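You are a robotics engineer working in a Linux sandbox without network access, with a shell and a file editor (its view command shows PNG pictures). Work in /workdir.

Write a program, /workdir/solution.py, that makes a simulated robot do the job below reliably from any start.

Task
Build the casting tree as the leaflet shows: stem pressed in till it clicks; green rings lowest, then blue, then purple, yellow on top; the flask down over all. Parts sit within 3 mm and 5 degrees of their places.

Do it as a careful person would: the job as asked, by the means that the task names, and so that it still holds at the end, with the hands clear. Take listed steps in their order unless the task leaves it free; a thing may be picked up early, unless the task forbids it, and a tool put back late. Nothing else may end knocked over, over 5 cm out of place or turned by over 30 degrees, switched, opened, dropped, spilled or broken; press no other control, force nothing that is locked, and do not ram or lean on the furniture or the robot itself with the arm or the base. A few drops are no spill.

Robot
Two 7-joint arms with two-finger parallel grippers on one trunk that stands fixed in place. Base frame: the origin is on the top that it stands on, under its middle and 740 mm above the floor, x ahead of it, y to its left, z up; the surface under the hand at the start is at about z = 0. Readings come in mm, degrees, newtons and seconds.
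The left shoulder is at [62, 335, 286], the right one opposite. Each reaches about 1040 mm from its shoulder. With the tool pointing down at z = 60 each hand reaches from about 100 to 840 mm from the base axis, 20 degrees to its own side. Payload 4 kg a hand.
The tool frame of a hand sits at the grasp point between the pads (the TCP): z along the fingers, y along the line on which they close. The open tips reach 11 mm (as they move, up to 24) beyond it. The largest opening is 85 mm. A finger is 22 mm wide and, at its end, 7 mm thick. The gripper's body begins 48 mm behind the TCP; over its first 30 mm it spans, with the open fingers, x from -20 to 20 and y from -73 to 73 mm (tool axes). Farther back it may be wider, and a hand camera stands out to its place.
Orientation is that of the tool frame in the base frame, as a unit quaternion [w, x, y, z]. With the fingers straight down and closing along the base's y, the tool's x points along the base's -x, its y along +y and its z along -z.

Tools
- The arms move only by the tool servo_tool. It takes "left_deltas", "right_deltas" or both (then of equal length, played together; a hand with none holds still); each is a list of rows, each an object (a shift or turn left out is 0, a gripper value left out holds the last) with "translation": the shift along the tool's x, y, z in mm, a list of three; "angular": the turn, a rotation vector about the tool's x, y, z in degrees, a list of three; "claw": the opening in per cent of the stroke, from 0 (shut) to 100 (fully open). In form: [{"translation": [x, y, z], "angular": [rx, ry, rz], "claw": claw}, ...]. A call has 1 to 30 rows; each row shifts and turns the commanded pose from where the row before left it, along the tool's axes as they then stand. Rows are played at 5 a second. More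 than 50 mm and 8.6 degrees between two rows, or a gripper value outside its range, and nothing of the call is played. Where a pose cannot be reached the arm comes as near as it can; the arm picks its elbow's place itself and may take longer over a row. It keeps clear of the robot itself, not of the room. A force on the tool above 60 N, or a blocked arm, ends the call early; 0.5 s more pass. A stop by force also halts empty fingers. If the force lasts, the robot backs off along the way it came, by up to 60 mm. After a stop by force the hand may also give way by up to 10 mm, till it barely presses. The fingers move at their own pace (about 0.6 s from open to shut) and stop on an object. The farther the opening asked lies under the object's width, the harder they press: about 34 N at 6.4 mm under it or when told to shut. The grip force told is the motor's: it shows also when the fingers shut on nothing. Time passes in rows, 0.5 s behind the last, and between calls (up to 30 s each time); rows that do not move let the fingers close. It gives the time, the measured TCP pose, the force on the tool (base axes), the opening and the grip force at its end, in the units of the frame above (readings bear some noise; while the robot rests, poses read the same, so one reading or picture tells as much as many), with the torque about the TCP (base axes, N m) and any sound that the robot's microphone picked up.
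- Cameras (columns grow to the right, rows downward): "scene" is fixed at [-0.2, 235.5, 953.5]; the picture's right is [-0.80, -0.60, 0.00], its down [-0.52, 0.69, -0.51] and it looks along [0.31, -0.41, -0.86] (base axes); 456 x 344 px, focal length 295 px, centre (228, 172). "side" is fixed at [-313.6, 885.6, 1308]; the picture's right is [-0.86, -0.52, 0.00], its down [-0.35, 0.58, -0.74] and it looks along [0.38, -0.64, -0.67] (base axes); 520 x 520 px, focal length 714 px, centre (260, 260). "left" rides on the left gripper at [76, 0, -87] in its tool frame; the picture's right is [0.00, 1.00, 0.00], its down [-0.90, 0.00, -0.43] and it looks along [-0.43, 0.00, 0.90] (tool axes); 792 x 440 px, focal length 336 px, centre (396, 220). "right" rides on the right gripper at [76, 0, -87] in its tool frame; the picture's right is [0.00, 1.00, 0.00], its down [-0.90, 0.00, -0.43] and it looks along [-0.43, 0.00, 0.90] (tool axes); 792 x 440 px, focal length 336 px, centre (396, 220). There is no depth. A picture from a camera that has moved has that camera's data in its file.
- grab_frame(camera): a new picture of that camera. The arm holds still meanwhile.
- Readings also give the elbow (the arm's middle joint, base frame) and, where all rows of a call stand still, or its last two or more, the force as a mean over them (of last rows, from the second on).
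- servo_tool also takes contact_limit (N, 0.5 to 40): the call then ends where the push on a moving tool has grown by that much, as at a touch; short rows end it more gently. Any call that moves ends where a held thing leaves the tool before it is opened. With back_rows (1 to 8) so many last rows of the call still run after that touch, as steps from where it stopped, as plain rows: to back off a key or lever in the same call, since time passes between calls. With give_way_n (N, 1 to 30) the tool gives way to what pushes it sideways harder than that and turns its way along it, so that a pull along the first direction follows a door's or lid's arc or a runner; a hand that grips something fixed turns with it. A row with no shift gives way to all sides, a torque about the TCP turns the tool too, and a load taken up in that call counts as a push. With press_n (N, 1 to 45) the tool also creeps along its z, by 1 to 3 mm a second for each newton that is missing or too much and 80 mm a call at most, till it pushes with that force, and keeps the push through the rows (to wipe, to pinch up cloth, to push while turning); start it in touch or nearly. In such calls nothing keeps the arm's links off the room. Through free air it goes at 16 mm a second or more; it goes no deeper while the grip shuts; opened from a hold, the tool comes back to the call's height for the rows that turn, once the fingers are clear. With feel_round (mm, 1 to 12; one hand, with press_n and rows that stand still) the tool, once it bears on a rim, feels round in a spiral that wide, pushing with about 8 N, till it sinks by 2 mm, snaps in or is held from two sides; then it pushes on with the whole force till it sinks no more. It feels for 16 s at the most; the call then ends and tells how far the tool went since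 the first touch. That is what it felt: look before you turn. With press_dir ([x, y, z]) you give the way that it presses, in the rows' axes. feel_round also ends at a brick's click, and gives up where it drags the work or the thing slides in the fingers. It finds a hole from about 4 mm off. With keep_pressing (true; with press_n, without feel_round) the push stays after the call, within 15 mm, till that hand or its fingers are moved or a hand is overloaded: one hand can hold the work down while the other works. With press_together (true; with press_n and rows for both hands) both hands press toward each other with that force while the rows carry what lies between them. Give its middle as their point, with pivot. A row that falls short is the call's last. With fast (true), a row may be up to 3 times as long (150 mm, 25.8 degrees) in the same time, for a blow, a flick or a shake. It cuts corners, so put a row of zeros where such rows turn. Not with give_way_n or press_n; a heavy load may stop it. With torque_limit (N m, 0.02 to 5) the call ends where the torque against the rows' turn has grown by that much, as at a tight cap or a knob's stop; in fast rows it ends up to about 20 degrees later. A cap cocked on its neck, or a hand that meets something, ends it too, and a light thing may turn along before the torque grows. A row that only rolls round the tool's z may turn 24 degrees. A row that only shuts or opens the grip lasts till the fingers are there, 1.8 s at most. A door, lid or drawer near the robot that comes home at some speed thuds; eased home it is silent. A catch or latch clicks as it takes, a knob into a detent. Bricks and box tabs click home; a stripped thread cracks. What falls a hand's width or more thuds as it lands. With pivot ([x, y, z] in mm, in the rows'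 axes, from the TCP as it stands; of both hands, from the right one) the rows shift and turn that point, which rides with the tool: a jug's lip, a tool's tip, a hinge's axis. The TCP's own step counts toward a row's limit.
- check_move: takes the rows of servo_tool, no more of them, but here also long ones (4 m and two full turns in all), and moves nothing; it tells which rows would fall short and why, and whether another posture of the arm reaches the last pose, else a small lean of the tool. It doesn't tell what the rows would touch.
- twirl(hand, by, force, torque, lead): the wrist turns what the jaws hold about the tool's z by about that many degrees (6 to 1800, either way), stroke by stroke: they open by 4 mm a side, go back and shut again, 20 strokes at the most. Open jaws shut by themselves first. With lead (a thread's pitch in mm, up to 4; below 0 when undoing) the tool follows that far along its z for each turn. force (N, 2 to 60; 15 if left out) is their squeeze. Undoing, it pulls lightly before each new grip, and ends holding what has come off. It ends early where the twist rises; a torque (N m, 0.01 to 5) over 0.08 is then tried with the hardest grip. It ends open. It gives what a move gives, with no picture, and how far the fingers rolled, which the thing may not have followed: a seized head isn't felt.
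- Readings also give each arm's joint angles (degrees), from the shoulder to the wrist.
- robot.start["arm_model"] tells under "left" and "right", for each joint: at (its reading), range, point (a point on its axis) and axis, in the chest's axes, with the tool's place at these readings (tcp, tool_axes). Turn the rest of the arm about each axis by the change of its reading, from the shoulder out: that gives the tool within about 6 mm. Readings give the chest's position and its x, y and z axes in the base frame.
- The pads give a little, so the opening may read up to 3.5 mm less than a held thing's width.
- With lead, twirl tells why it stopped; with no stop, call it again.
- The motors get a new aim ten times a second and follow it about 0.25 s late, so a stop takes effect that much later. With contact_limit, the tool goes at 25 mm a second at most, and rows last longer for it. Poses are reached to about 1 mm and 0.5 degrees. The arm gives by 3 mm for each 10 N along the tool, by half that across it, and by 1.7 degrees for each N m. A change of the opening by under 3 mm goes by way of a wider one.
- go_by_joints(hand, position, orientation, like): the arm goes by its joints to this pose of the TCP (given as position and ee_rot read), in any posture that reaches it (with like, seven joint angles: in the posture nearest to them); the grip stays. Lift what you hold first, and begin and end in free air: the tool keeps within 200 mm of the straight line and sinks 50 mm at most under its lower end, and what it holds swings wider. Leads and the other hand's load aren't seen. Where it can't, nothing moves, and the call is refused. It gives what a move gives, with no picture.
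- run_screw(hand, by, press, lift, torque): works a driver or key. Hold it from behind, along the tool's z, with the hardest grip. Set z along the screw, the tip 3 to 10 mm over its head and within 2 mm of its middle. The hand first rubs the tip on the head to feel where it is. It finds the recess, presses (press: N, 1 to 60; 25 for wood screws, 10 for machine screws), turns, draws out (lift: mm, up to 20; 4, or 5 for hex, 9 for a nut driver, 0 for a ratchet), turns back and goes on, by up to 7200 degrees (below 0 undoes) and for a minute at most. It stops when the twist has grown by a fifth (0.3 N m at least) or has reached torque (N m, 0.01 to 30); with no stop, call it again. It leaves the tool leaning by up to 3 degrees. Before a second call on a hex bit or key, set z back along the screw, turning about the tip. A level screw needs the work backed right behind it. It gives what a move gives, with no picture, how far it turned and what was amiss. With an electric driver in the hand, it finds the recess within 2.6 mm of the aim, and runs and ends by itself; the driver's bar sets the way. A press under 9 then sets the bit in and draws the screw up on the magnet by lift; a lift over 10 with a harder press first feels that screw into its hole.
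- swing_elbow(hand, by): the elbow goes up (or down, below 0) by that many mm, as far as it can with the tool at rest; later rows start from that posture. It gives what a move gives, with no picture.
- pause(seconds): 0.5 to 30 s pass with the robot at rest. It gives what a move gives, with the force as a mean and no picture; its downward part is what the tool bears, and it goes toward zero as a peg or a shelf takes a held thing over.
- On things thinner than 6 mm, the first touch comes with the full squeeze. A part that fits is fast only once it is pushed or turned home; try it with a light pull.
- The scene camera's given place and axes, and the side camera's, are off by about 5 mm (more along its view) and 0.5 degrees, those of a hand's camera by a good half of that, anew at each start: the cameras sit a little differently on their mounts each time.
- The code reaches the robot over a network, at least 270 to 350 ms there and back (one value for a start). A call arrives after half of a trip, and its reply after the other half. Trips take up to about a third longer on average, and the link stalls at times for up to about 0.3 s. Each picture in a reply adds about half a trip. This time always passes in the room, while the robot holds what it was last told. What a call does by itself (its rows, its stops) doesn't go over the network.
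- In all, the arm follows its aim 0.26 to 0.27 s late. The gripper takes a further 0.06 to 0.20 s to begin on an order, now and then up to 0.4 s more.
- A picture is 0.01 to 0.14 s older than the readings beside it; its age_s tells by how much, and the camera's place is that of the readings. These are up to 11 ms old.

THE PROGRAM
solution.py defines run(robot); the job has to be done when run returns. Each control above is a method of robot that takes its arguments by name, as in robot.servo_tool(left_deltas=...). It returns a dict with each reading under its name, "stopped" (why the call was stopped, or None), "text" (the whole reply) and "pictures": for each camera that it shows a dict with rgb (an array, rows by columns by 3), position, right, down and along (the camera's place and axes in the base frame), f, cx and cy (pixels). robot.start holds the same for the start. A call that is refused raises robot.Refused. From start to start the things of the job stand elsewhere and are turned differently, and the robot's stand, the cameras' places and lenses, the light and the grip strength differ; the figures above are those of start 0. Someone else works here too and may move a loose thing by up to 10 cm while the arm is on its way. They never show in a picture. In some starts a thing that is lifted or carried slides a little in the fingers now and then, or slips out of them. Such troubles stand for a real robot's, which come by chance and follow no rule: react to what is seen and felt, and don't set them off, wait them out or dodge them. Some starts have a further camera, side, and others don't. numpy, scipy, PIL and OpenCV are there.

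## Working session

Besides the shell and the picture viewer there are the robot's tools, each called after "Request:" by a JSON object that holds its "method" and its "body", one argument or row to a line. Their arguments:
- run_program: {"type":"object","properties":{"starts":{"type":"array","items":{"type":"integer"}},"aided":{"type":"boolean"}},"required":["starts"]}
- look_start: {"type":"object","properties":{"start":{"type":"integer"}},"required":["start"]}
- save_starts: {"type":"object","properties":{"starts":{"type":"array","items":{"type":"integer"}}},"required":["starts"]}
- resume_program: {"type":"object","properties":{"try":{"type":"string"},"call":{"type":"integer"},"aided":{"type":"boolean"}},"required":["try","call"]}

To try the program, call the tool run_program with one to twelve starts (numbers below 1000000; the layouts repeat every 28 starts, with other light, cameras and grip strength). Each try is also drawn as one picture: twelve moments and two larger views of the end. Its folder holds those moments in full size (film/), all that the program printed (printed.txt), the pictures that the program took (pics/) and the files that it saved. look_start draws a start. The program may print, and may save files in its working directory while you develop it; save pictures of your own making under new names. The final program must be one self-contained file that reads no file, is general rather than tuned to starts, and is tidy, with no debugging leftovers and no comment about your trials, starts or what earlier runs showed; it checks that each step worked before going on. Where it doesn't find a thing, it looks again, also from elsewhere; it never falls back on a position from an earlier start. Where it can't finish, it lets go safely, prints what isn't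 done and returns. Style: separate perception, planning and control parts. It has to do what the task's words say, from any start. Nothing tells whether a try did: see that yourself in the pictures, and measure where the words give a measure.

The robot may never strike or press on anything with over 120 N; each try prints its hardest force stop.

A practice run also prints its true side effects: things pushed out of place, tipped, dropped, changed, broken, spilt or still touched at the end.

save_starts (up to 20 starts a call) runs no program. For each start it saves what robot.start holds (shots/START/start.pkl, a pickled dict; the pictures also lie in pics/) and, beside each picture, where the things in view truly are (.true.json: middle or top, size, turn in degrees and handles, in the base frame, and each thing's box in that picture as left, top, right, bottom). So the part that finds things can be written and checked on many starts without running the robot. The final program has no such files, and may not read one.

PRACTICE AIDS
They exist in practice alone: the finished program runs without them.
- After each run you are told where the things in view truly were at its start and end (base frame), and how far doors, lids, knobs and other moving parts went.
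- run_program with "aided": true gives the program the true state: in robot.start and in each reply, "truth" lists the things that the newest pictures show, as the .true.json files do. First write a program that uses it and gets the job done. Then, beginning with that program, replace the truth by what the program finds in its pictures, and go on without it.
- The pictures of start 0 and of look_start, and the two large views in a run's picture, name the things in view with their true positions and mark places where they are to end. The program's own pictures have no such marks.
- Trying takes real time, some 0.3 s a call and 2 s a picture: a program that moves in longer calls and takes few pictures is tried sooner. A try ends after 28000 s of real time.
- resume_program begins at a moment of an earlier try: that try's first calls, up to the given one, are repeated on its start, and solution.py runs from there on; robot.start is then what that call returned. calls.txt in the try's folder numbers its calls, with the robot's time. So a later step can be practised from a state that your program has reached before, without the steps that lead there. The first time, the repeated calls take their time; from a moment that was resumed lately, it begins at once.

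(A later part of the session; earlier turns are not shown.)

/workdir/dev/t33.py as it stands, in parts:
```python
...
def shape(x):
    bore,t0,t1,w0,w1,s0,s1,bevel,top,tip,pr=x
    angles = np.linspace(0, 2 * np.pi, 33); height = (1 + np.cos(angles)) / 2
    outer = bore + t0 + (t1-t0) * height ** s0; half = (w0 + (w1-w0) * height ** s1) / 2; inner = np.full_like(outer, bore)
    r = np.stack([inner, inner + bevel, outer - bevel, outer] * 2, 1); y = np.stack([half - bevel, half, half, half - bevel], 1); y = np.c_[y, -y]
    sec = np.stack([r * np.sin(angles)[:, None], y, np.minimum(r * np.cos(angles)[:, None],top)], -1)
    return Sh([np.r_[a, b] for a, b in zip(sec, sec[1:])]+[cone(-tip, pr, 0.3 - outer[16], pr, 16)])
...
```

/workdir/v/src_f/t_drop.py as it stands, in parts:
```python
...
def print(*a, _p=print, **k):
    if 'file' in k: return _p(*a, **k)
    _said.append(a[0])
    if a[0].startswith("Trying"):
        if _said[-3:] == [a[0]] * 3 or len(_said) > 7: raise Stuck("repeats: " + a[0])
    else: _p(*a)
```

Request:
{"method": "run_program", "body": {
  "starts": [455,456,457,458,459,460,461,462,464,465,466,470],
  "aided": false
}}

```text
start 455: the program ran to its end; ended at 1515 s after 882 calls; force stops 0; side effects: none; picture: runs/033_start455/film.png
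truly, at the start (base frame, mm): signet ring pattern middle [225.0, 191.0, 26.0], turned -83.0 degrees; signet ring pattern middle [234.0, 150.0, 26.0], turned -75.0 degrees; signet ring pattern middle [243.0, 109.0, 26.0], turned -87.0 degrees; plain band pattern middle [279.0, 160.0, 25.0], turned -75.0 degrees; plain band pattern middle [288.0, 119.0, 25.0], turned -87.0 degrees; claw ring pattern middle [215.0, -159.0, 26.0], turned -77.0 degrees; claw ring pattern middle [219.0, -200.0, 26.0], turned -89.0 degrees; claw ring pattern middle [224.0, -242.0, 26.0], turned -81.0 degrees; claw ring pattern middle [229.0, -284.0, 26.0], turned -93.0 degrees; crest ring pattern middle [42.0, -136.0, 4.0], turned -105.0 degrees; casting flask middle [385.0, -258.0, 76.0], turned 157.0 degrees; wax stem middle [387.0, -40.0, 58.0], turned 176.0 degrees; casting tree leaflet middle [546.0, 133.0, 133.0], turned -91.0 degrees; stem rest middle [369.0, 150.0, 9.0], turned -90.0 degrees; drilled block middle [252.0, 176.0, 8.0], turned -78.0 degrees; window frame middle [339.0, 445.0, 6.0], turned -90.0 degrees
truly, at the end (base frame, mm): signet ring pattern middle [316.0, 18.0, 86.0], turned 137.0 degrees; signet ring pattern middle [281.0, 17.0, 86.0], turned -134.0 degrees; signet ring pattern middle [316.0, -18.0, 86.0], turned -136.0 degrees; signet ring pattern middle [283.0, -18.0, 86.0], turned -43.0 degrees; plain band pattern middle [299.0, 23.0, 113.0], turned -179.0 degrees; plain band pattern middle [299.0, -23.0, 113.0], turned 1.0 degrees; plain band pattern middle [322.0, 0.0, 112.0], turned -89.0 degrees; plain band pattern middle [276.0, 0.0, 112.0], turned -92.0 degrees; claw ring pattern middle [282.0, 17.0, 140.0], turned -136.0 degrees; claw ring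 pattern middle [316.0, -17.0, 140.0], turned -135.0 degrees; claw ring pattern middle [282.0, -18.0, 140.0], turned -44.0 degrees; claw ring pattern middle [316.0, 18.0, 140.0], turned 136.0 degrees; crest ring pattern middle [300.0, 1.0, 165.0], turned 0.0 degrees; casting flask middle [298.0, 0.0, 110.0], turned 52.0 degrees; wax stem middle [299.0, 0.0, 96.0], turned 91.0 degrees; window frame middle [339.0, 445.0, 6.0], turned -90.0 degrees
truly, parts that move: mailer left lid wing turns from 90 (shut) to 0 (open) degrees: 0 at the start, 0 to 0 on the way, 0 at the end
The casting tree is built.

start 456: the program ran to its end; ended at 1844 s after 1035 calls; force stops 0; side effects: none; picture: runs/033_start456/film.png
truly, at the start (base frame, mm): signet ring pattern middle [255.0, 243.0, 26.0], turned -84.0 degrees; signet ring pattern middle [254.0, 201.0, 26.0], turned -96.0 degrees; signet ring pattern middle [254.0, 159.0, 26.0], turned -88.0 degrees; signet ring pattern middle [253.0, 117.0, 26.0], turned -100.0 degrees; plain band pattern middle [301.0, 242.0, 25.0], turned -84.0 degrees; plain band pattern middle [300.0, 200.0, 25.0], turned -96.0 degrees; plain band pattern middle [300.0, 158.0, 25.0], turned -88.0 degrees; plain band pattern middle [299.0, 116.0, 25.0], turned -100.0 degrees; claw ring pattern middle [188.0, -192.0, 26.0], turned -56.0 degrees; claw ring pattern middle [206.0, -229.0, 26.0], turned -68.0 degrees; claw ring pattern middle [225.0, -267.0, 26.0], turned -60.0 degrees; claw ring pattern middle [244.0, -304.0, 26.0], turned -72.0 degrees; crest ring pattern middle [235.0, -3.0, 4.0], turned -99.0 degrees; casting flask middle [441.0, -128.0, 76.0], turned 59.0 degrees; wax stem middle [154.0, 70.0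, 58.0], turned 26.0 degrees; casting tree leaflet middle [623.0, -50.0, 133.0], turned -90.0 degrees
truly, at the end (base frame, mm): signet ring pattern middle [366.0, -67.0, 86.0], turned 45.0 degrees; signet ring pattern middle [332.0, -33.0, 86.0], turned -135.0 degrees; signet ring pattern middle [366.0, -32.0, 86.0], turned 137.0 degrees; signet ring pattern middle [332.0, -68.0, 86.0], turned -43.0 degrees; plain band pattern middle [372.0, -50.0, 112.0], turned 90.0 degrees; plain band pattern middle [326.0, -50.0, 112.0], turned -89.0 degrees; plain band pattern middle [349.0, -73.0, 113.0], turned -1.0 degrees; plain band pattern middle [349.0, -27.0, 113.0], turned 179.0 degrees; claw ring pattern middle [332.0, -67.0, 140.0], turned -44.0 degrees; claw ring pattern middle [366.0, -68.0, 140.0], turned 44.0 degrees; claw ring pattern middle [332.0, -32.0, 140.0], turned -136.0 degrees; claw ring pattern middle [366.0, -33.0, 140.0], turned -44.0 degrees; crest ring pattern middle [349.0, -50.0, 165.0], turned 179.0 degrees; casting flask middle [348.0, -50.0, 110.0], turned 134.0 degrees; wax stem middle [349.0, -50.0, 96.0], turned -90.0 degrees; green case middle [359.0, -555.0, 13.0], turned -87.0 degrees
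Trying again: the purple part is not in the hand
The casting tree is built.

start 457: the program ran to its end; ended at 1744 s after 1023 calls; force stops 0; side effects: none; picture: runs/033_start457/film.png
truly, at the start (base frame, mm): signet ring pattern middle [185.0, 197.0, 26.0], turned -74.0 degrees; signet ring pattern middle [191.0, 155.0, 26.0], turned -86.0 degrees; signet ring pattern middle [197.0, 114.0, 26.0], turned -78.0 degrees; signet ring pattern middle [203.0, 72.0, 26.0], turned -90.0 degrees; plain band pattern middle [230.0, 204.0, 25.0], turned -74.0 degrees; plain band pattern middle [236.0, 162.0, 25.0], turned -86.0 degrees; plain band pattern middle [243.0, 121.0, 25.0], turned -78.0 degrees; plain band pattern middle [249.0, 79.0, 25.0], turned -90.0 degrees; claw ring pattern middle [114.0, -99.0, 26.0], turned -94.0 degrees; claw ring pattern middle [106.0, -140.0, 26.0], turned -106.0 degrees; claw ring pattern middle [98.0, -182.0, 26.0], turned -98.0 degrees; claw ring pattern middle [90.0, -223.0, 26.0], turned -110.0 degrees; crest ring pattern middle [180.0, -19.0, 4.0], turned -83.0 degrees; casting flask middle [389.0, -244.0, 76.0], turned -152.0 degrees; wax stem middle [387.0, -96.0, 58.0], turned 28.0 degrees; casting tree leaflet middle [573.0, -50.0, 133.0], turned -90.0 degrees
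truly, at the end (base frame, mm): signet ring pattern middle [283.0, -68.0, 86.0], turned -42.0 degrees; signet ring pattern middle [281.0, -33.0, 86.0], turned -134.0 degrees; signet ring pattern middle [316.0, -67.0, 86.0], turned -135.0 degrees; signet ring pattern middle [315.0, -32.0, 86.0], turned 138.0 degrees; plain band pattern middle [276.0, -50.0, 112.0], turned 91.0 degrees; plain band pattern middle [298.0, -27.0, 113.0], turned 180.0 degrees; plain band pattern middle [323.0, -50.0, 112.0], turned -90.0 degrees; plain band pattern middle [299.0, -73.0, 113.0], turned 0.0 degrees; claw ring pattern middle [316.0, -67.0, 140.0], turned 45.0 degrees; claw ring pattern middle [316.0, -32.0, 140.0], turned 137.0 degrees; claw ring pattern middle [282.0, -68.0, 140.0], turned -43.0 degrees; claw ring pattern middle [282.0, -33.0, 140.0], turned 45.0 degrees; crest ring pattern middle [299.0, -50.0, 165.0], turned 0.0 degrees; casting flask middle [299.0, -51.0, 110.0], turned 105.0 degrees; wax stem middle [299.0, -50.0, 96.0], turned -89.0 degrees; green case middle [309.0, -555.0, 13.0], turned -87.0 degrees
The casting tree is built.

start 458: the program ran to its end; ended at 1695 s after 952 calls; force stops 0; side effects: none; picture: runs/033_start458/film.png
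truly, at the start (base frame, mm): signet ring pattern middle [249.0, 252.0, 26.0], turned -107.0 degrees; signet ring pattern middle [214.0, 175.0, 26.0], turned -111.0 degrees; signet ring pattern middle [197.0, 137.0, 26.0], turned -123.0 degrees; plain band pattern middle [291.0, 233.0, 25.0], turned -107.0 degrees; plain band pattern middle [273.0, 194.0, 25.0], turned -119.0 degrees; plain band pattern middle [256.0, 156.0, 25.0], turned -111.0 degrees; plain band pattern middle [239.0, 118.0, 25.0], turned -123.0 degrees; claw ring pattern middle [222.0, -187.0, 26.0], turned -86.0 degrees; claw ring pattern middle [219.0, -229.0, 26.0], turned -98.0 degrees; claw ring pattern middle [217.0, -271.0, 26.0], turned -90.0 degrees; claw ring pattern middle [215.0, -313.0, 26.0], turned -102.0 degrees; crest ring pattern middle [113.0, 13.0, 4.0], turned 71.0 degrees; casting flask middle [390.0, -183.0, 76.0], turned -103.0 degrees; wax stem middle [58.0, 91.0, 58.0], turned -8.0 degrees; thumb nut middle [434.0, 465.0, 8.0], turned 90.0 degrees; window frame middle [339.0, 445.0, 6.0], turned -90.0 degrees
truly, at the end (base frame, mm): signet ring pattern middle [282.0, -17.0, 86.0], turned -45.0 degrees; signet ring pattern middle [317.0, 17.0, 86.0], turned 133.0 degrees; signet ring pattern middle [317.0, -17.0, 86.0], turned 47.0 degrees; signet ring pattern middle [281.0, 17.0, 86.0], turned -133.0 degrees; plain band pattern middle [299.0, 23.0, 112.0], turned 180.0 degrees; plain band pattern middle [322.0, 0.0, 113.0], turned 90.0 degrees; plain band pattern middle [276.0, 0.0, 113.0], turned -92.0 degrees; plain band pattern middle [299.0, -23.0, 112.0], turned 0.0 degrees; claw ring pattern middle [281.0, -17.0, 140.0], turned 134.0 degrees; claw ring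 pattern middle [316.0, 17.0, 140.0], turned 134.0 degrees; claw ring pattern middle [282.0, 17.0, 140.0], turned -134.0 degrees; claw ring pattern middle [316.0, -17.0, 140.0], turned 46.0 degrees; crest ring pattern middle [299.0, 0.0, 165.0], turned 180.0 degrees; casting flask middle [298.0, 1.0, 110.0], turned -105.0 degrees; wax stem middle [299.0, 0.0, 96.0], turned 180.0 degrees; mailer left lid wing middle [330.0, -600.0, 2.0], turned to 0.0 degrees (shut 90.0, open 0.0)
truly, parts that move: mailer left lid wing turns from 90 (shut) to 0 (open) degrees: 0 at the start, 0 to 0 on the way, 0 at the end
The casting tree is built.

start 459: the program ran to its end; ended at 1848 s after 1050 calls; force stops 0; side effects: none; picture: runs/033_start459/film.png
truly, at the start (base frame, mm): signet ring pattern middle [112.0, 119.0, 26.0], turned -64.0 degrees; signet ring pattern middle [126.0, 79.0, 26.0], turned -76.0 degrees; signet ring pattern middle [139.0, 39.0, 26.0], turned -68.0 degrees; signet ring pattern middle [153.0, -1.0, 26.0], turned -80.0 degrees; plain band pattern middle [156.0, 133.0, 25.0], turned -64.0 degrees; plain band pattern middle [169.0, 94.0, 25.0], turned -76.0 degrees; plain band pattern middle [183.0, 54.0, 25.0], turned -68.0 degrees; plain band pattern middle [196.0, 14.0, 25.0], turned -80.0 degrees; claw ring pattern middle [226.0, -199.0, 26.0], turned -80.0 degrees; claw ring pattern middle [229.0, -241.0, 26.0], turned -92.0 degrees; claw ring pattern middle [231.0, -283.0, 26.0], turned -84.0 degrees; claw ring pattern middle [234.0, -325.0, 26.0], turned -96.0 degrees; crest ring pattern middle [479.0, -53.0, 4.0], turned -166.0 degrees; casting flask middle [410.0, -185.0, 76.0], turned -13.0 degrees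; wax stem middle [216.0, -76.0, 58.0], turned 161.0 degrees; stem rest middle [419.0, 100.0, 9.0], turned -90.0 degrees
truly, at the end (base frame, mm): signet ring pattern middle [332.0, -32.0, 86.0], turned -135.0 degrees; signet ring pattern middle [367.0, -66.0, 86.0], turned 47.0 degrees; signet ring pattern middle [366.0, -32.0, 86.0], turned 136.0 degrees; signet ring pattern middle [331.0, -67.0, 86.0], turned -47.0 degrees; plain band pattern middle [349.0, -73.0, 112.0], turned 1.0 degrees; plain band pattern middle [349.0, -26.0, 112.0], turned 180.0 degrees; plain band pattern middle [372.0, -50.0, 113.0], turned 92.0 degrees; plain band pattern middle [326.0, -50.0, 113.0], turned -88.0 degrees; claw ring pattern middle [366.0, -33.0, 140.0], turned 134.0 degrees; claw ring pattern middle [332.0, -67.0, 140.0], turned -46.0 degrees; claw ring pattern middle [366.0, -67.0, 140.0], turned 46.0 degrees; claw ring pattern middle [332.0, -33.0, 140.0], turned -134.0 degrees; crest ring pattern middle [349.0, -50.0, 165.0], turned 0.0 degrees; casting flask middle [348.0, -50.0, 110.0], turned 139.0 degrees; wax stem middle [349.0, -50.0, 96.0], turned 0.0 degrees; green case middle [359.0, -555.0, 13.0], turned -87.0 degrees
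The casting tree is built.

start 460: the program ran to its end; ended at 1555 s after 886 calls; force stops 0; side effects: none; picture: runs/033_start460/film.png
truly, at the start (base frame, mm): signet ring pattern middle [243.0, 82.0, 26.0], turned -73.0 degrees; signet ring pattern middle [250.0, 41.0, 26.0], turned -85.0 degrees; signet ring pattern middle [257.0, -1.0, 26.0], turned -77.0 degrees; signet ring pattern middle [264.0, -42.0, 26.0], turned -89.0 degrees; plain band pattern middle [289.0, 90.0, 25.0], turned -73.0 degrees; plain band pattern middle [296.0, 48.0, 25.0], turned -85.0 degrees; plain band pattern middle [303.0, 7.0, 25.0], turned -77.0 degrees; plain band pattern middle [310.0, -34.0, 25.0], turned -89.0 degrees; claw ring pattern middle [371.0, -300.0, 26.0], turned -112.0 degrees; claw ring pattern middle [350.0, -336.0, 26.0], turned -124.0 degrees; claw ring pattern middle [329.0, -373.0, 26.0], turned -116.0 degrees; claw ring pattern middle [309.0, -409.0, 26.0], turned -128.0 degrees; crest ring pattern middle [446.0, -202.0, 4.0], turned 57.0 degrees; casting flask middle [551.0, -449.0, 76.0], turned -11.0 degrees; wax stem middle [255.0, -110.0, 58.0], turned -67.0 degrees; drilled block middle [360.0, -366.0, 8.0], turned -119.0 degrees
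truly, at the end (base frame, mm): signet ring pattern middle [367.0, -167.0, 86.0], turned 47.0 degrees; signet ring pattern middle [331.0, -166.0, 86.0], turned -47.0 degrees; signet ring pattern middle [367.0, -133.0, 86.0], turned -46.0 degrees; signet ring pattern middle [331.0, -133.0, 86.0], turned -134.0 degrees; plain band pattern middle [372.0, -150.0, 113.0], turned 89.0 degrees; plain band pattern middle [349.0, -173.0, 112.0], turned -2.0 degrees; plain band pattern middle [349.0, -126.0, 112.0], turned 1.0 degrees; plain band pattern middle [326.0, -150.0, 113.0], turned -91.0 degrees; claw ring pattern middle [332.0, -133.0, 140.0], turned 45.0 degrees; claw ring pattern middle [367.0, -133.0, 140.0], turned -46.0 degrees; claw ring pattern middle [366.0, -167.0, 140.0], turned -135.0 degrees; claw ring pattern middle [331.0, -167.0, 140.0], turned -46.0 degrees; crest ring pattern middle [349.0, -150.0, 165.0], turned 180.0 degrees; casting flask middle [349.0, -150.0, 110.0], turned -25.0 degrees; wax stem middle [349.0, -150.0, 96.0], turned 0.0 degrees; green case middle [359.0, -655.0, 13.0], turned -87.0 degrees
The casting tree is built.

start 461: the program ran to its end; ended at 1399 s after 771 calls; force stops 0; side effects: none; picture: runs/033_start461/film.png
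truly, at the start (base frame, mm): signet ring pattern middle [276.0, 210.0, 26.0], turned -95.0 degrees; signet ring pattern middle [267.0, 169.0, 26.0], turned -107.0 degrees; signet ring pattern middle [259.0, 128.0, 26.0], turned -99.0 degrees; signet ring pattern middle [250.0, 87.0, 26.0], turned -111.0 degrees; plain band pattern middle [321.0, 201.0, 25.0], turned -95.0 degrees; plain band pattern middle [312.0, 160.0, 25.0], turned -107.0 degrees; plain band pattern middle [304.0, 119.0, 25.0], turned -99.0 degrees; plain band pattern middle [295.0, 78.0, 25.0], turned -111.0 degrees; claw ring pattern middle [136.0, -128.0, 26.0], turned -74.0 degrees; claw ring pattern middle [142.0, -169.0, 26.0], turned -86.0 degrees; claw ring pattern middle [149.0, -211.0, 26.0], turned -78.0 degrees; claw ring pattern middle [155.0, -252.0, 26.0], turned -90.0 degrees; crest ring pattern middle [434.0, -164.0, 4.0], turned 59.0 degrees; casting flask middle [469.0, -351.0, 76.0], turned 34.0 degrees; wax stem middle [248.0, -42.0, 58.0], turned 147.0 degrees; stem rest middle [419.0, 100.0, 9.0], turned -90.0 degrees
truly, at the end (base frame, mm): signet ring pattern middle [332.0, -67.0, 86.0], turned -44.0 degrees; signet ring pattern middle [332.0, -32.0, 86.0], turned -136.0 degrees; signet ring pattern middle [366.0, -67.0, 86.0], turned -136.0 degrees; signet ring pattern middle [366.0, -32.0, 86.0], turned 136.0 degrees; plain band pattern middle [326.0, -50.0, 112.0], turned -92.0 degrees; plain band pattern middle [373.0, -50.0, 112.0], turned 90.0 degrees; plain band pattern middle [349.0, -73.0, 113.0], turned 179.0 degrees; plain band pattern middle [349.0, -26.0, 113.0], turned -179.0 degrees; claw ring pattern middle [332.0, -67.0, 140.0], turned -45.0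 degrees; claw ring pattern middle [366.0, -33.0, 140.0], turned -45.0 degrees; claw ring pattern middle [366.0, -67.0, 140.0], turned 44.0 degrees; claw ring pattern middle [332.0, -32.0, 140.0], turned -136.0 degrees; crest ring pattern middle [349.0, -50.0, 165.0], turned 179.0 degrees; casting flask middle [348.0, -49.0, 110.0], turned -145.0 degrees; wax stem middle [349.0, -50.0, 96.0], turned -91.0 degrees; green case middle [359.0, -555.0, 13.0], turned -87.0 degrees
The casting tree is built.

start 462: the program ran to its end; ended at 1639 s after 962 calls; force stops 0; side effects: none; picture: runs/033_start462/film.png
truly, at the start (base frame, mm): signet ring pattern middle [175.0, 209.0, 26.0], turned -52.0 degrees; signet ring pattern middle [196.0, 173.0, 26.0], turned -64.0 degrees; signet ring pattern middle [218.0, 138.0, 26.0], turned -56.0 degrees; signet ring pattern middle [240.0, 102.0, 26.0], turned -68.0 degrees; plain band pattern middle [214.0, 233.0, 25.0], turned -52.0 degrees; plain band pattern middle [236.0, 197.0, 25.0], turned -64.0 degrees; plain band pattern middle [258.0, 162.0, 25.0], turned -56.0 degrees; plain band pattern middle [280.0, 126.0, 25.0], turned -68.0 degrees; claw ring pattern middle [274.0, -100.0, 26.0], turned -84.0 degrees; claw ring pattern middle [273.0, -142.0, 26.0], turned -96.0 degrees; claw ring pattern middle [273.0, -184.0, 26.0], turned -88.0 degrees; claw ring pattern middle [272.0, -226.0, 26.0], turned -100.0 degrees; crest ring pattern middle [169.0, -175.0, 4.0], turned 131.0 degrees; casting flask middle [452.0, -262.0, 76.0], turned -151.0 degrees; wax stem middle [181.0, -58.0, 58.0], turned -45.0 degrees; drilled block middle [296.0, -163.0, 8.0], turned -91.0 degrees
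truly, at the end (base frame, mm): signet ring pattern middle [366.0, 33.0, 86.0], turned -135.0 degrees; signet ring pattern middle [331.0, 67.0, 86.0], turned 47.0 degrees; signet ring pattern middle [331.0, 33.0, 86.0], turned 134.0 degrees; signet ring pattern middle [367.0, 67.0, 86.0], turned 133.0 degrees; plain band pattern middle [372.0, 50.0, 113.0], turned -92.0 degrees; plain band pattern middle [326.0, 50.0, 113.0], turned -90.0 degrees; plain band pattern middle [349.0, 27.0, 112.0], turned 180.0 degrees; plain band pattern middle [349.0, 74.0, 112.0], turned 0.0 degrees; claw ring pattern middle [331.0, 33.0, 140.0], turned -47.0 degrees; claw ring pattern middle [366.0, 33.0, 140.0], turned 45.0 degrees; claw ring pattern middle [332.0, 67.0, 140.0], turned -135.0 degrees; claw ring pattern middle [367.0, 67.0, 140.0], turned -46.0 degrees; crest ring pattern middle [348.0, 49.0, 165.0], turned 179.0 degrees; casting flask middle [350.0, 50.0, 110.0], turned 104.0 degrees; wax stem middle [349.0, 50.0, 96.0], turned 180.0 degrees; window frame middle [269.0, 495.0, 6.0], turned -90.0 degrees
The casting tree is built.

start 464: the program ran to its end; ended at 1396 s after 776 calls; force stops 0; side effects: none; picture: runs/033_start464/film.png
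truly, at the start (base frame, mm): signet ring pattern middle [183.0, 191.0, 26.0], turned -115.0 degrees; signet ring pattern middle [161.0, 156.0, 26.0], turned -127.0 degrees; signet ring pattern middle [139.0, 120.0, 26.0], turned -119.0 degrees; signet ring pattern middle [117.0, 84.0, 26.0], turned -131.0 degrees; plain band pattern middle [222.0, 167.0, 25.0], turned -115.0 degrees; plain band pattern middle [200.0, 132.0, 25.0], turned -127.0 degrees; plain band pattern middle [178.0, 96.0, 25.0], turned -119.0 degrees; plain band pattern middle [156.0, 60.0, 25.0], turned -131.0 degrees; claw ring pattern middle [216.0, -177.0, 26.0], turned -91.0 degrees; claw ring pattern middle [210.0, -219.0, 26.0], turned -103.0 degrees; claw ring pattern middle [205.0, -260.0, 26.0], turned -95.0 degrees; claw ring pattern middle [199.0, -302.0, 26.0], turned -107.0 degrees; crest ring pattern middle [436.0, -248.0, 4.0], turned 1.0 degrees; casting flask middle [537.0, -370.0, 76.0], turned -179.0 degrees; wax stem middle [249.0, -74.0, 58.0], turned -155.0 degrees; stem rest middle [419.0, 100.0, 9.0], turned -90.0 degrees
truly, at the end (base frame, mm): signet ring pattern middle [331.0, -67.0, 86.0], turned -47.0 degrees; signet ring pattern middle [366.0, -33.0, 86.0], turned 135.0 degrees; signet ring pattern middle [367.0, -67.0, 86.0], turned 47.0 degrees; signet ring pattern middle [331.0, -33.0, 86.0], turned -133.0 degrees; plain band pattern middle [349.0, -73.0, 112.0], turned -1.0 degrees; plain band pattern middle [326.0, -50.0, 113.0], turned -90.0 degrees; plain band pattern middle [349.0, -26.0, 112.0], turned 179.0 degrees; plain band pattern middle [372.0, -50.0, 113.0], turned 90.0 degrees; claw ring pattern middle [366.0, -33.0, 140.0], turned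 135.0 degrees; claw ring pattern middle [332.0, -67.0, 140.0], turned 134.0 degrees; claw ring pattern middle [332.0, -33.0, 140.0], turned -134.0 degrees; claw ring pattern middle [366.0, -67.0, 140.0], turned 45.0 degrees; crest ring pattern middle [349.0, -50.0, 165.0], turned 180.0 degrees; casting flask middle [348.0, -50.0, 110.0], turned -90.0 degrees; wax stem middle [349.0, -50.0, 96.0], turned 0.0 degrees; green case middle [359.0, -555.0, 13.0], turned -87.0 degrees
The casting tree is built.

start 465: the program ran to its end; ended at 598 s after 373 calls; force stops 0; side effects: none; picture: runs/033_start465/film.png
truly, at the start (base frame, mm): signet ring pattern middle [252.0, 123.0, 26.0], turned -70.0 degrees; signet ring pattern middle [262.0, 82.0, 26.0], turned -82.0 degrees; signet ring pattern middle [271.0, 41.0, 26.0], turned -74.0 degrees; signet ring pattern middle [281.0, 0.0, 26.0], turned -86.0 degrees; plain band pattern middle [297.0, 134.0, 25.0], turned -70.0 degrees; plain band pattern middle [307.0, 93.0, 25.0], turned -82.0 degrees; plain band pattern middle [316.0, 52.0, 25.0], turned -74.0 degrees; plain band pattern middle [326.0, 11.0, 25.0], turned -86.0 degrees; claw ring pattern middle [169.0, -206.0, 26.0], turned -86.0 degrees; claw ring pattern middle [167.0, -248.0, 26.0], turned -98.0 degrees; claw ring pattern middle [165.0, -290.0, 26.0], turned -90.0 degrees; claw ring pattern middle [163.0, -332.0, 26.0], turned -102.0 degrees; crest ring pattern middle [469.0, -139.0, 4.0], turned 51.0 degrees; casting flask middle [441.0, -433.0, 76.0], turned 116.0 degrees; wax stem middle [361.0, -309.0, 58.0], turned 40.0 degrees; stem rest middle [419.0, 0.0, 9.0], turned -90.0 degrees
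truly, at the end (base frame, mm): signet ring pattern middle [252.0, 123.0, 26.0], turned -70.0 degrees; signet ring pattern middle [262.0, 83.0, 26.0], turned -82.0 degrees; signet ring pattern middle [306.0, -125.0, 46.0], turned -168.0 degrees; signet ring pattern middle [366.0, -167.0, 86.0], turned 44.0 degrees; plain band pattern middle [297.0, 134.0, 25.0], turned -70.0 degrees; plain band pattern middle [307.0, 93.0, 25.0], turned -82.0 degrees; plain band pattern middle [316.0, 52.0, 25.0], turned -74.0 degrees; plain band pattern middle [326.0, 11.0, 25.0], turned -86.0 degrees; claw ring pattern middle [169.0, -206.0, 26.0], turned -86.0 degrees; claw ring pattern middle [167.0, -248.0, 26.0], turned -98.0 degrees; claw ring pattern middle [165.0, -290.0, 26.0], turned -90.0 degrees; claw ring pattern middle [163.0, -332.0, 26.0], turned -102.0 degrees; crest ring pattern middle [469.0, -139.0, 4.0], turned 51.0 degrees; casting flask middle [441.0, -433.0, 76.0], turned 116.0 degrees; wax stem middle [349.0, -150.0, 96.0], turned 90.0 degrees; green case middle [359.0, -655.0, 13.0], turned -87.0 degrees
Trying again: the green part cannot be made out in the hand
Trying again: the green part cannot be made out in the hand
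Trying again: the green part cannot be made out in the hand
Trying again: the green part cannot be made out in the hand
Trying again: the green part cannot be made out in the hand
Trying again: the green part cannot be made out in the hand
Trying again: the green part cannot be made out in the hand
Not finished, as the green part cannot be made out in the hand. Still to be built in: green, blue, purple, yellow, flask.

start 466: the program ran to its end; ended at 5817 s after 3527 calls; force stops 0; side effects: none; picture: runs/033_start466/film.png
truly, at the start (base frame, mm): signet ring pattern middle [191.0, 193.0, 26.0], turned -81.0 degrees; signet ring pattern middle [193.0, 151.0, 26.0], turned -93.0 degrees; signet ring pattern middle [195.0, 109.0, 26.0], turned -85.0 degrees; signet ring pattern middle [196.0, 67.0, 26.0], turned -97.0 degrees; plain band pattern middle [237.0, 195.0, 25.0], turned -81.0 degrees; plain band pattern middle [239.0, 153.0, 25.0], turned -93.0 degrees; plain band pattern middle [241.0, 111.0, 25.0], turned -85.0 degrees; plain band pattern middle [242.0, 69.0, 25.0], turned -97.0 degrees; claw ring pattern middle [155.0, -159.0, 26.0], turned -61.0 degrees; claw ring pattern middle [171.0, -198.0, 26.0], turned -73.0 degrees; claw ring pattern middle [187.0, -237.0, 26.0], turned -65.0 degrees; claw ring pattern middle [203.0, -276.0, 26.0], turned -77.0 degrees; crest ring pattern middle [325.0, 25.0, 4.0], turned -62.0 degrees; casting flask middle [337.0, -398.0, 76.0], turned -77.0 degrees; wax stem middle [109.0, 2.0, 58.0], turned -56.0 degrees; casting tree leaflet middle [497.0, -54.0, 133.0], turned -91.0 degrees
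truly, at the end (base frame, mm): signet ring pattern middle [231.0, -33.0, 86.0], turned -133.0 degrees; signet ring pattern middle [267.0, -67.0, 86.0], turned 47.0 degrees; signet ring pattern middle [267.0, -33.0, 86.0], turned 133.0 degrees; signet ring pattern middle [232.0, -67.0, 86.0], turned -46.0 degrees; plain band pattern middle [226.0, -50.0, 113.0], turned -90.0 degrees; plain band pattern middle [249.0, -73.0, 112.0], turned 0.0 degrees; plain band pattern middle [272.0, -50.0, 113.0], turned -89.0 degrees; plain band pattern middle [249.0, -27.0, 112.0], turned 179.0 degrees; claw ring pattern middle [266.0, -33.0, 140.0], turned -46.0 degrees; claw ring pattern middle [232.0, -33.0, 140.0], turned -134.0 degrees; claw ring pattern middle [266.0, -67.0, 140.0], turned 46.0 degrees; claw ring pattern middle [231.0, -67.0, 140.0], turned -46.0 degrees; crest ring pattern middle [249.0, -50.0, 165.0], turned 180.0 degrees; casting flask middle [237.0, -498.0, 50.0], turned 96.0 degrees; wax stem middle [249.0, -50.0, 96.0], turned 180.0 degrees; mailer leaflet middle [508.0, -755.0, 133.0], turned -90.0 degrees
Trying again: the right arm was stopped: stopped in row 16 (right hand): the held thing left the tool; the commanded pose is now the measured one
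Trying again: no flask part was found
Trying again: no flask part was found
Trying again: no flask part was found
Trying again: no flask part was found
Trying again: no flask part was found
Trying again: no flask part was found
Trying again: no flask part was found
Trying again: no flask part was found
Trying again: no flask part was found
Trying again: no flask part was found
Not finished, as no flask part was found. Still to be built in: flask.

start 470: the program ran to its end; ended at 1802 s after 998 calls; force stops 0; side effects: none; picture: runs/033_start470/film.png
truly, at the start (base frame, mm): signet ring pattern middle [213.0, 156.0, 26.0], turned -108.0 degrees; signet ring pattern middle [195.0, 118.0, 26.0], turned -120.0 degrees; signet ring pattern middle [177.0, 80.0, 26.0], turned -112.0 degrees; signet ring pattern middle [159.0, 42.0, 26.0], turned -124.0 degrees; plain band pattern middle [255.0, 136.0, 25.0], turned -108.0 degrees; plain band pattern middle [237.0, 98.0, 25.0], turned -120.0 degrees; plain band pattern middle [219.0, 60.0, 25.0], turned -112.0 degrees; plain band pattern middle [201.0, 22.0, 25.0], turned -124.0 degrees; claw ring pattern middle [189.0, -236.0, 26.0], turned -48.0 degrees; crest ring pattern middle [414.0, -402.0, 4.0], turned 103.0 degrees; casting flask middle [436.0, -275.0, 76.0], turned 40.0 degrees; wax stem middle [247.0, -106.0, 58.0], turned -116.0 degrees; stem rest middle [419.0, 50.0, 9.0], turned -90.0 degrees; casting tree leaflet middle [631.0, -97.0, 133.0], turned -91.0 degrees; green case middle [359.0, -605.0, 13.0], turned -87.0 degrees; drilled block middle [244.0, -274.0, 8.0], turned -55.0 degrees
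truly, at the end (base frame, mm): signet ring pattern middle [332.0, -118.0, 86.0], turned -43.0 degrees; signet ring pattern middle [366.0, -118.0, 86.0], turned 43.0 degrees; signet ring pattern middle [366.0, -82.0, 86.0], turned 137.0 degrees; signet ring pattern middle [332.0, -82.0, 86.0], turned -135.0 degrees; plain band pattern middle [349.0, -123.0, 113.0], turned 1.0 degrees; plain band pattern middle [373.0, -100.0, 112.0], turned -90.0 degrees; plain band pattern middle [349.0, -76.0, 113.0], turned -180.0 degrees; plain band pattern middle [326.0, -100.0, 112.0], turned 92.0 degrees; claw ring pattern middle [366.0, -82.0, 140.0], turned 136.0 degrees; claw ring pattern middle [332.0, -117.0, 140.0], turned -44.0 degrees; claw ring pattern middle [332.0, -82.0, 140.0], turned -136.0 degrees; claw ring pattern middle [366.0, -117.0, 140.0], turned 44.0 degrees; crest ring pattern middle [349.0, -100.0, 165.0], turned -179.0 degrees; casting flask middle [349.0, -101.0, 110.0], turned -67.0 degrees; wax stem middle [349.0, -100.0, 96.0], turned 90.0 degrees; green case middle [359.0, -605.0, 13.0], turned -87.0 degrees
The casting tree is built.
```

```bash
cd /workdir; nproc; for s in 455 456 457 458 459 460 461 462 464 465 466 470; do echo $s $(stat -c '%y' runs/033_start$s/film.png | cut -c12-19) $(ls runs/033_start$s/pics | wc -l) $(stat -c '%y' runs/033_start$s/pics/$(ls runs/033_start$s/pics | head -1) | cut -c12-19); done; ls runs/033_start465/pics | grep png | tail -32 | tr '\n' ' '; tail -42 runs/033_start465/calls.txt | awk '{printf "%s:%s ",$2,$4}'
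```

```text
2
455 00:00:00 192 00:00:00
456 00:00:00 254 00:00:00
457 00:00:00 238 00:00:00
458 00:00:00 206 00:00:00
459 00:00:00 230 00:00:00
460 00:00:00 194 00:00:00
461 00:00:00 174 00:00:00
462 00:00:00 216 00:00:00
464 00:00:00 172 00:00:00
465 00:00:00 146 00:00:00
466 00:00:00 1118 00:00:00
470 00:00:00 228 00:00:00
280_right.png 283_right.png 286_right.png 293_right.png 296_right.png 299_right.png 302_right.png 305_right.png 313_right.png 316_right.png 319_right.png 322_right.png 325_right.png 332_right.png 335_right.png 339_right.png 343_right.png 346_right.png 354_right.png 357_right.png 361_right.png 364_right.png 367_right.png 375_right.png 378_right.png 381_right.png 384_right.png 387_right.png 394_right.png 398_right.png 401_right.png 405_right.png 540.8:pause 542.1:pause 542.4:grab_frame 544.1:servo_tool 545.4:pause 545.7:grab_frame 547.4:servo_tool 548.7:pause 549.0:grab_frame 550.7:servo_tool 552.0:pause 552.2:grab_frame 553.8:pause 555.1:pause 555.4:grab_frame 559.4:check_move 561.0:servo_tool 562.3:pause 563.7:servo_tool 565.0:pause 566.3:pause 566.6:grab_frame 568.3:servo_tool 569.6:pause 569.9:grab_frame 571.6:servo_tool 572.9:pause 573.1:grab_frame 574.9:servo_tool 576.2:pause 577.5:pause 577.7:grab_frame 580.8:servo_tool 582.1:pause 583.4:pause 584.7:servo_tool 586.5:servo_tool 588.1:servo_tool 588.5:check_move 595.3:servo_tool 596.3:servo_tool 597.6:pause 
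```

```bash
cd /workdir; python3 - <<'E'
import cv2,glob,numpy as np
fs=sorted(glob.glob('runs/033_start465/pics/*.png'))
fs=[f for f in fs if 'left' in f or 'right' in f]
sel=[fs[i] for i in (-32,-31,-30,-29,-28,-1)]
print(sel)
ims=[cv2.imread(f)[120:400,250:550] for f in sel]
ims=[cv2.resize(i,None,fx=1.5,fy=1.5) for i in ims]
cv2.imwrite('v/a.png',np.vstack([np.hstack(ims[:3]),np.hstack(ims[3:])]))
E
```

```text
['runs/033_start465/pics/280_right.png', 'runs/033_start465/pics/283_right.png', 'runs/033_start465/pics/286_right.png', 'runs/033_start465/pics/293_right.png', 'runs/033_start465/pics/296_right.png', 'runs/033_start465/pics/405_right.png']
```

View /workdir/v/a.png

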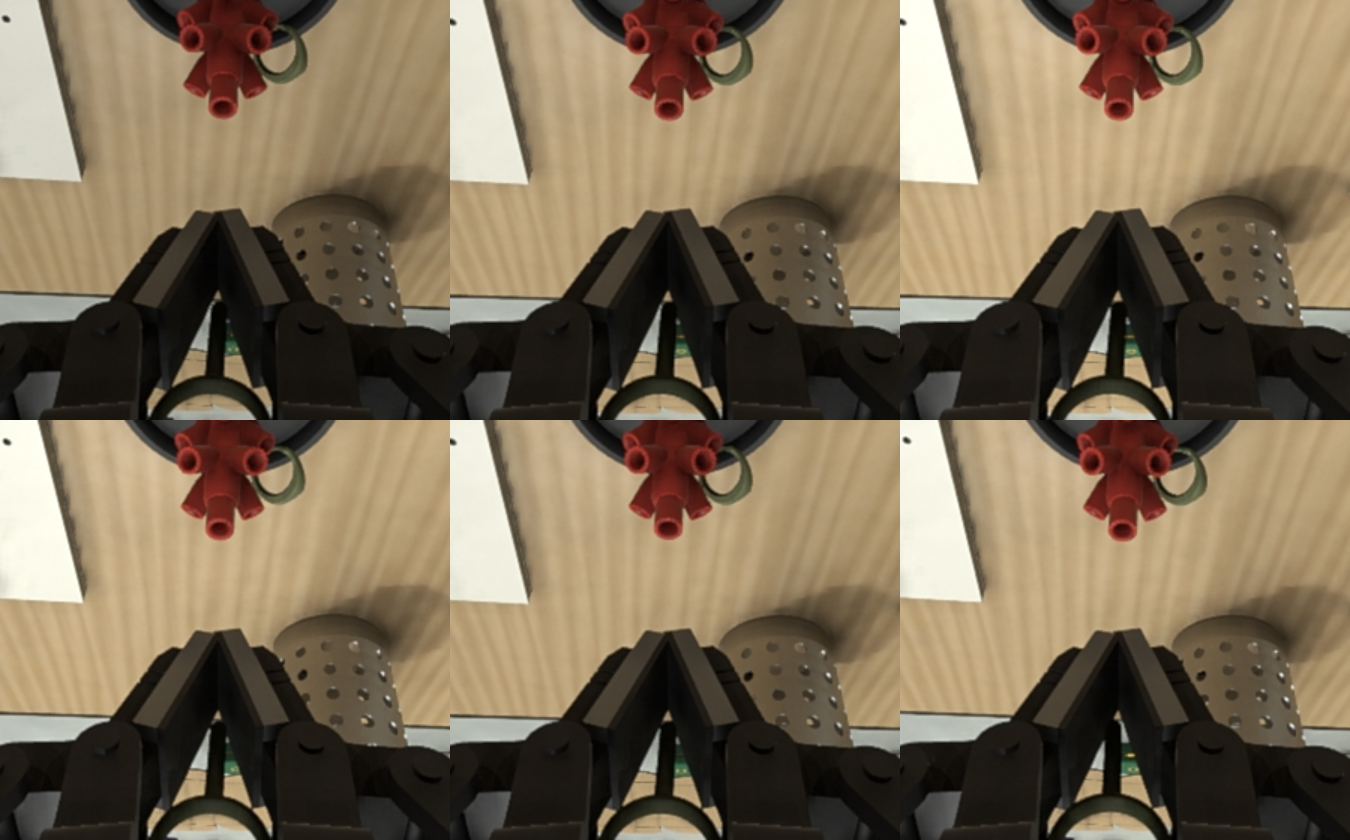

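```bash
cd /workdir; sed -n '/^def free_spots/,/^GOOD/p;/^def resting_places/,/^# ====/p;/    def go(self/,/    def survey/p;/^def pointing_down/,/^# ====/p' solution.py; sed -n '/    def survey/,/    def look/p' solution.py; python3 - <<'E'
import cv2
im=cv2.imread('runs/033_start466/film.png'); s=1100/im.shape[1]
cv2.imwrite('v/a.png',cv2.resize(im,None,fx=s,fy=s,interpolation=cv2.INTER_AREA))
E
```

```text
def pointing_down(p, yaw, lean=0.0):
    """A tool pose with the fingers down; a positive lean makes the camera look more steeply."""
    return Pose(p, turn(UP * yaw) @ np.diag([-1.0, 1.0, -1.0]) @ turn(NORTH * lean))


# ======================================================================================
def free_spots(bench, thing):
    """Places on the bench with much room around, away from the things that are still to be reached."""
    ground = bench_grid(CELL)
    others = [other for other in bench.things if other is not thing]
    room = np.minimum(ndimage.distance_transform_edt(np.pad(bench.heights == 0, 1))[1:-1, 1:-1] * CELL,
                      cKDTree(np.concatenate([other.skin[::5, :2] for other in others])).query(ground[..., :2])[0])
    needed = [other.pose.p[:2] for other in others if other.place == "loose" or other.kind == "base"]
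    score = room.clip(0, 110) + 0.3 * cKDTree(needed).query(ground[..., :2])[0].clip(0, 260)
    way = np.linalg.norm((ground - thing.pose.p)[..., :2], axis=-1)
    score -= 0.06 * way + (60 if thing.kind == "flask" else 20) * (way < 110)
    handy = np.all(np.abs(ground[..., :2] - [340, -140]) < [200, 345], -1)
    least_room, spacing, count = (75, 24, 7) if thing.kind == "flask" else (45, 12, 4)
    return peaks(ground, score * handy * (room > least_room), spacing, 0, count)


GOOD = 0.45
def resting_places(bench, thing, arms):
    """Targets for putting a thing by, to take it with a new grip.

    A ring that is due is best stood in the top socket; on the bench it is let go aslant, so that it sinks down flat.
    """
    spots = free_spots(bench, thing)
    if thing.kind not in RINGS:
        return [(Pose(spot + UP * (FLASK_HEIGHT if thing.kind == "flask" else -STEM_FOOT)), rank / 2)
                for rank, spot in enumerate(spots)]
    (tilt, height), others = LYING[thing.kind], bench.without(thing)
    tops = homes(others, "yellow")
    if thing.kind != "yellow":
        tops = [(top @ spun(yaw), 0.0) for top, _ in tops for yaw in (0, 45, 90, 135)]
    targets = list(tops) if thing.kind == bench.undone()[0] != "yellow" else []
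    for spot, yaw in itertools.product(spots[:2], range(0, 360, 90)):
        there = Thing(thing.kind, spun(yaw, spot + UP * height) @ Pose(R=turn(EAST * tilt)))
        plain = [grip for grip in lying_grips(there) if grip.cost == 0]
        onward = plan_transfer(others, there, tops, arms, plain)
        for raised, rolled in itertools.product((0, 20, 40, -40), (0, 55, -55)):
            R = there.pose.R @ turn(-EAST * raised) @ turn(UP * rolled)
            pose = Pose(spot + UP * ((11 if rolled else 3) - (SHAPES[thing.kind].skin @ R[2]).min()), R)
            targets.append((pose, abs(raised) / 15 + abs(rolled) / 20 + (onward.cost + 10 if onward else 50)))
    return targets


# ======================================================================================
    def go(self, arm, goal, gap=None, high=False, onward=()):
        """Takes the tool to a pose in free air, from which it can go onward, once the other arm is out of the way."""
        for other in self.arms:
            if other is not arm and other.busy:
                self.park(other)
        arm.busy = True
        with arm.remembering_failure(goal):
            self.travel(arm, goal, gap, high, onward)

    def travel(self, arm, goal, gap, high, onward=()):
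        balls, step = hand_balls(max(gap or 0, arm.gap)), 45
        if arm.load:
            balls = np.r_[balls, load_balls(arm.load.kind, arm.hold)]
            step = 20 if arm.load.kind == "flask" else 35
        scene = None if high else Scene(self.bench)
        routes = plan_routes(scene, arm.chain, arm.joints, arm.aim, goal, balls, step, bool(scene and arm.load))
        rows = next((rows for rows in routes if arm.reaches(rows, goal, *onward)), None)
        if rows is None:
            raise NoWay(f"there is no clear way for the {arm.name} hand")
        arm.follow(rows, gap=gap, rest=3)
        above = arm.aim
        arm.settle()
        distance, angle = arm.pose.apart(above)
        if distance > 8 or angle > 3:
            raise Trouble(f"the {arm.name} hand fell short of its goal")
        arm.lift_elbow()
        if above.apart(goal)[0] > 1 and arm.move(above, goal, step=20, touch=3, rest=1):
            raise Trouble(f"the {arm.name} hand touched something on its way down")

    def park(self, arm):
        try:
            self.travel(arm, arm.parking, None, True)
        except Trouble:
            if arm.aim.p[2] < CEILING:
                arm.move(arm.aim.shifted(UP * (CEILING + 20 - arm.aim.p[2])), step=20)
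            arm.go_by_joints(arm.parking)
        arm.busy = False

    # Looking

    def survey(self):
    def survey(self):
        """Looks over the whole bench with both hands, and again from elsewhere while something is in doubt."""
        views = []
        for shift, swing in ((0, 0), (45, 25), (-45, -25)):
            for arm in sorted(self.arms, key=lambda arm: not arm.busy):
                own = []
                for x, y, z, yaw, lean in LOOKOUTS:
                    place = [x - abs(shift), y + shift if arm.side < 0 else -130 - y - shift, z]
                    try:
                        self.go(arm, pointing_down(place, -arm.side * (yaw + swing), lean), STROKE, high=True)
                    except NoWay:
                        self.park(arm)
                    own.append(arm.look())
                if not self.surveys:
                    calibrate(own)
                views += own
            self.surveys += 1
            self.bench.take_stock(views)
            if not self.bench.in_doubt():
                break
        self.outdated = False

    def look(self, arm):
```

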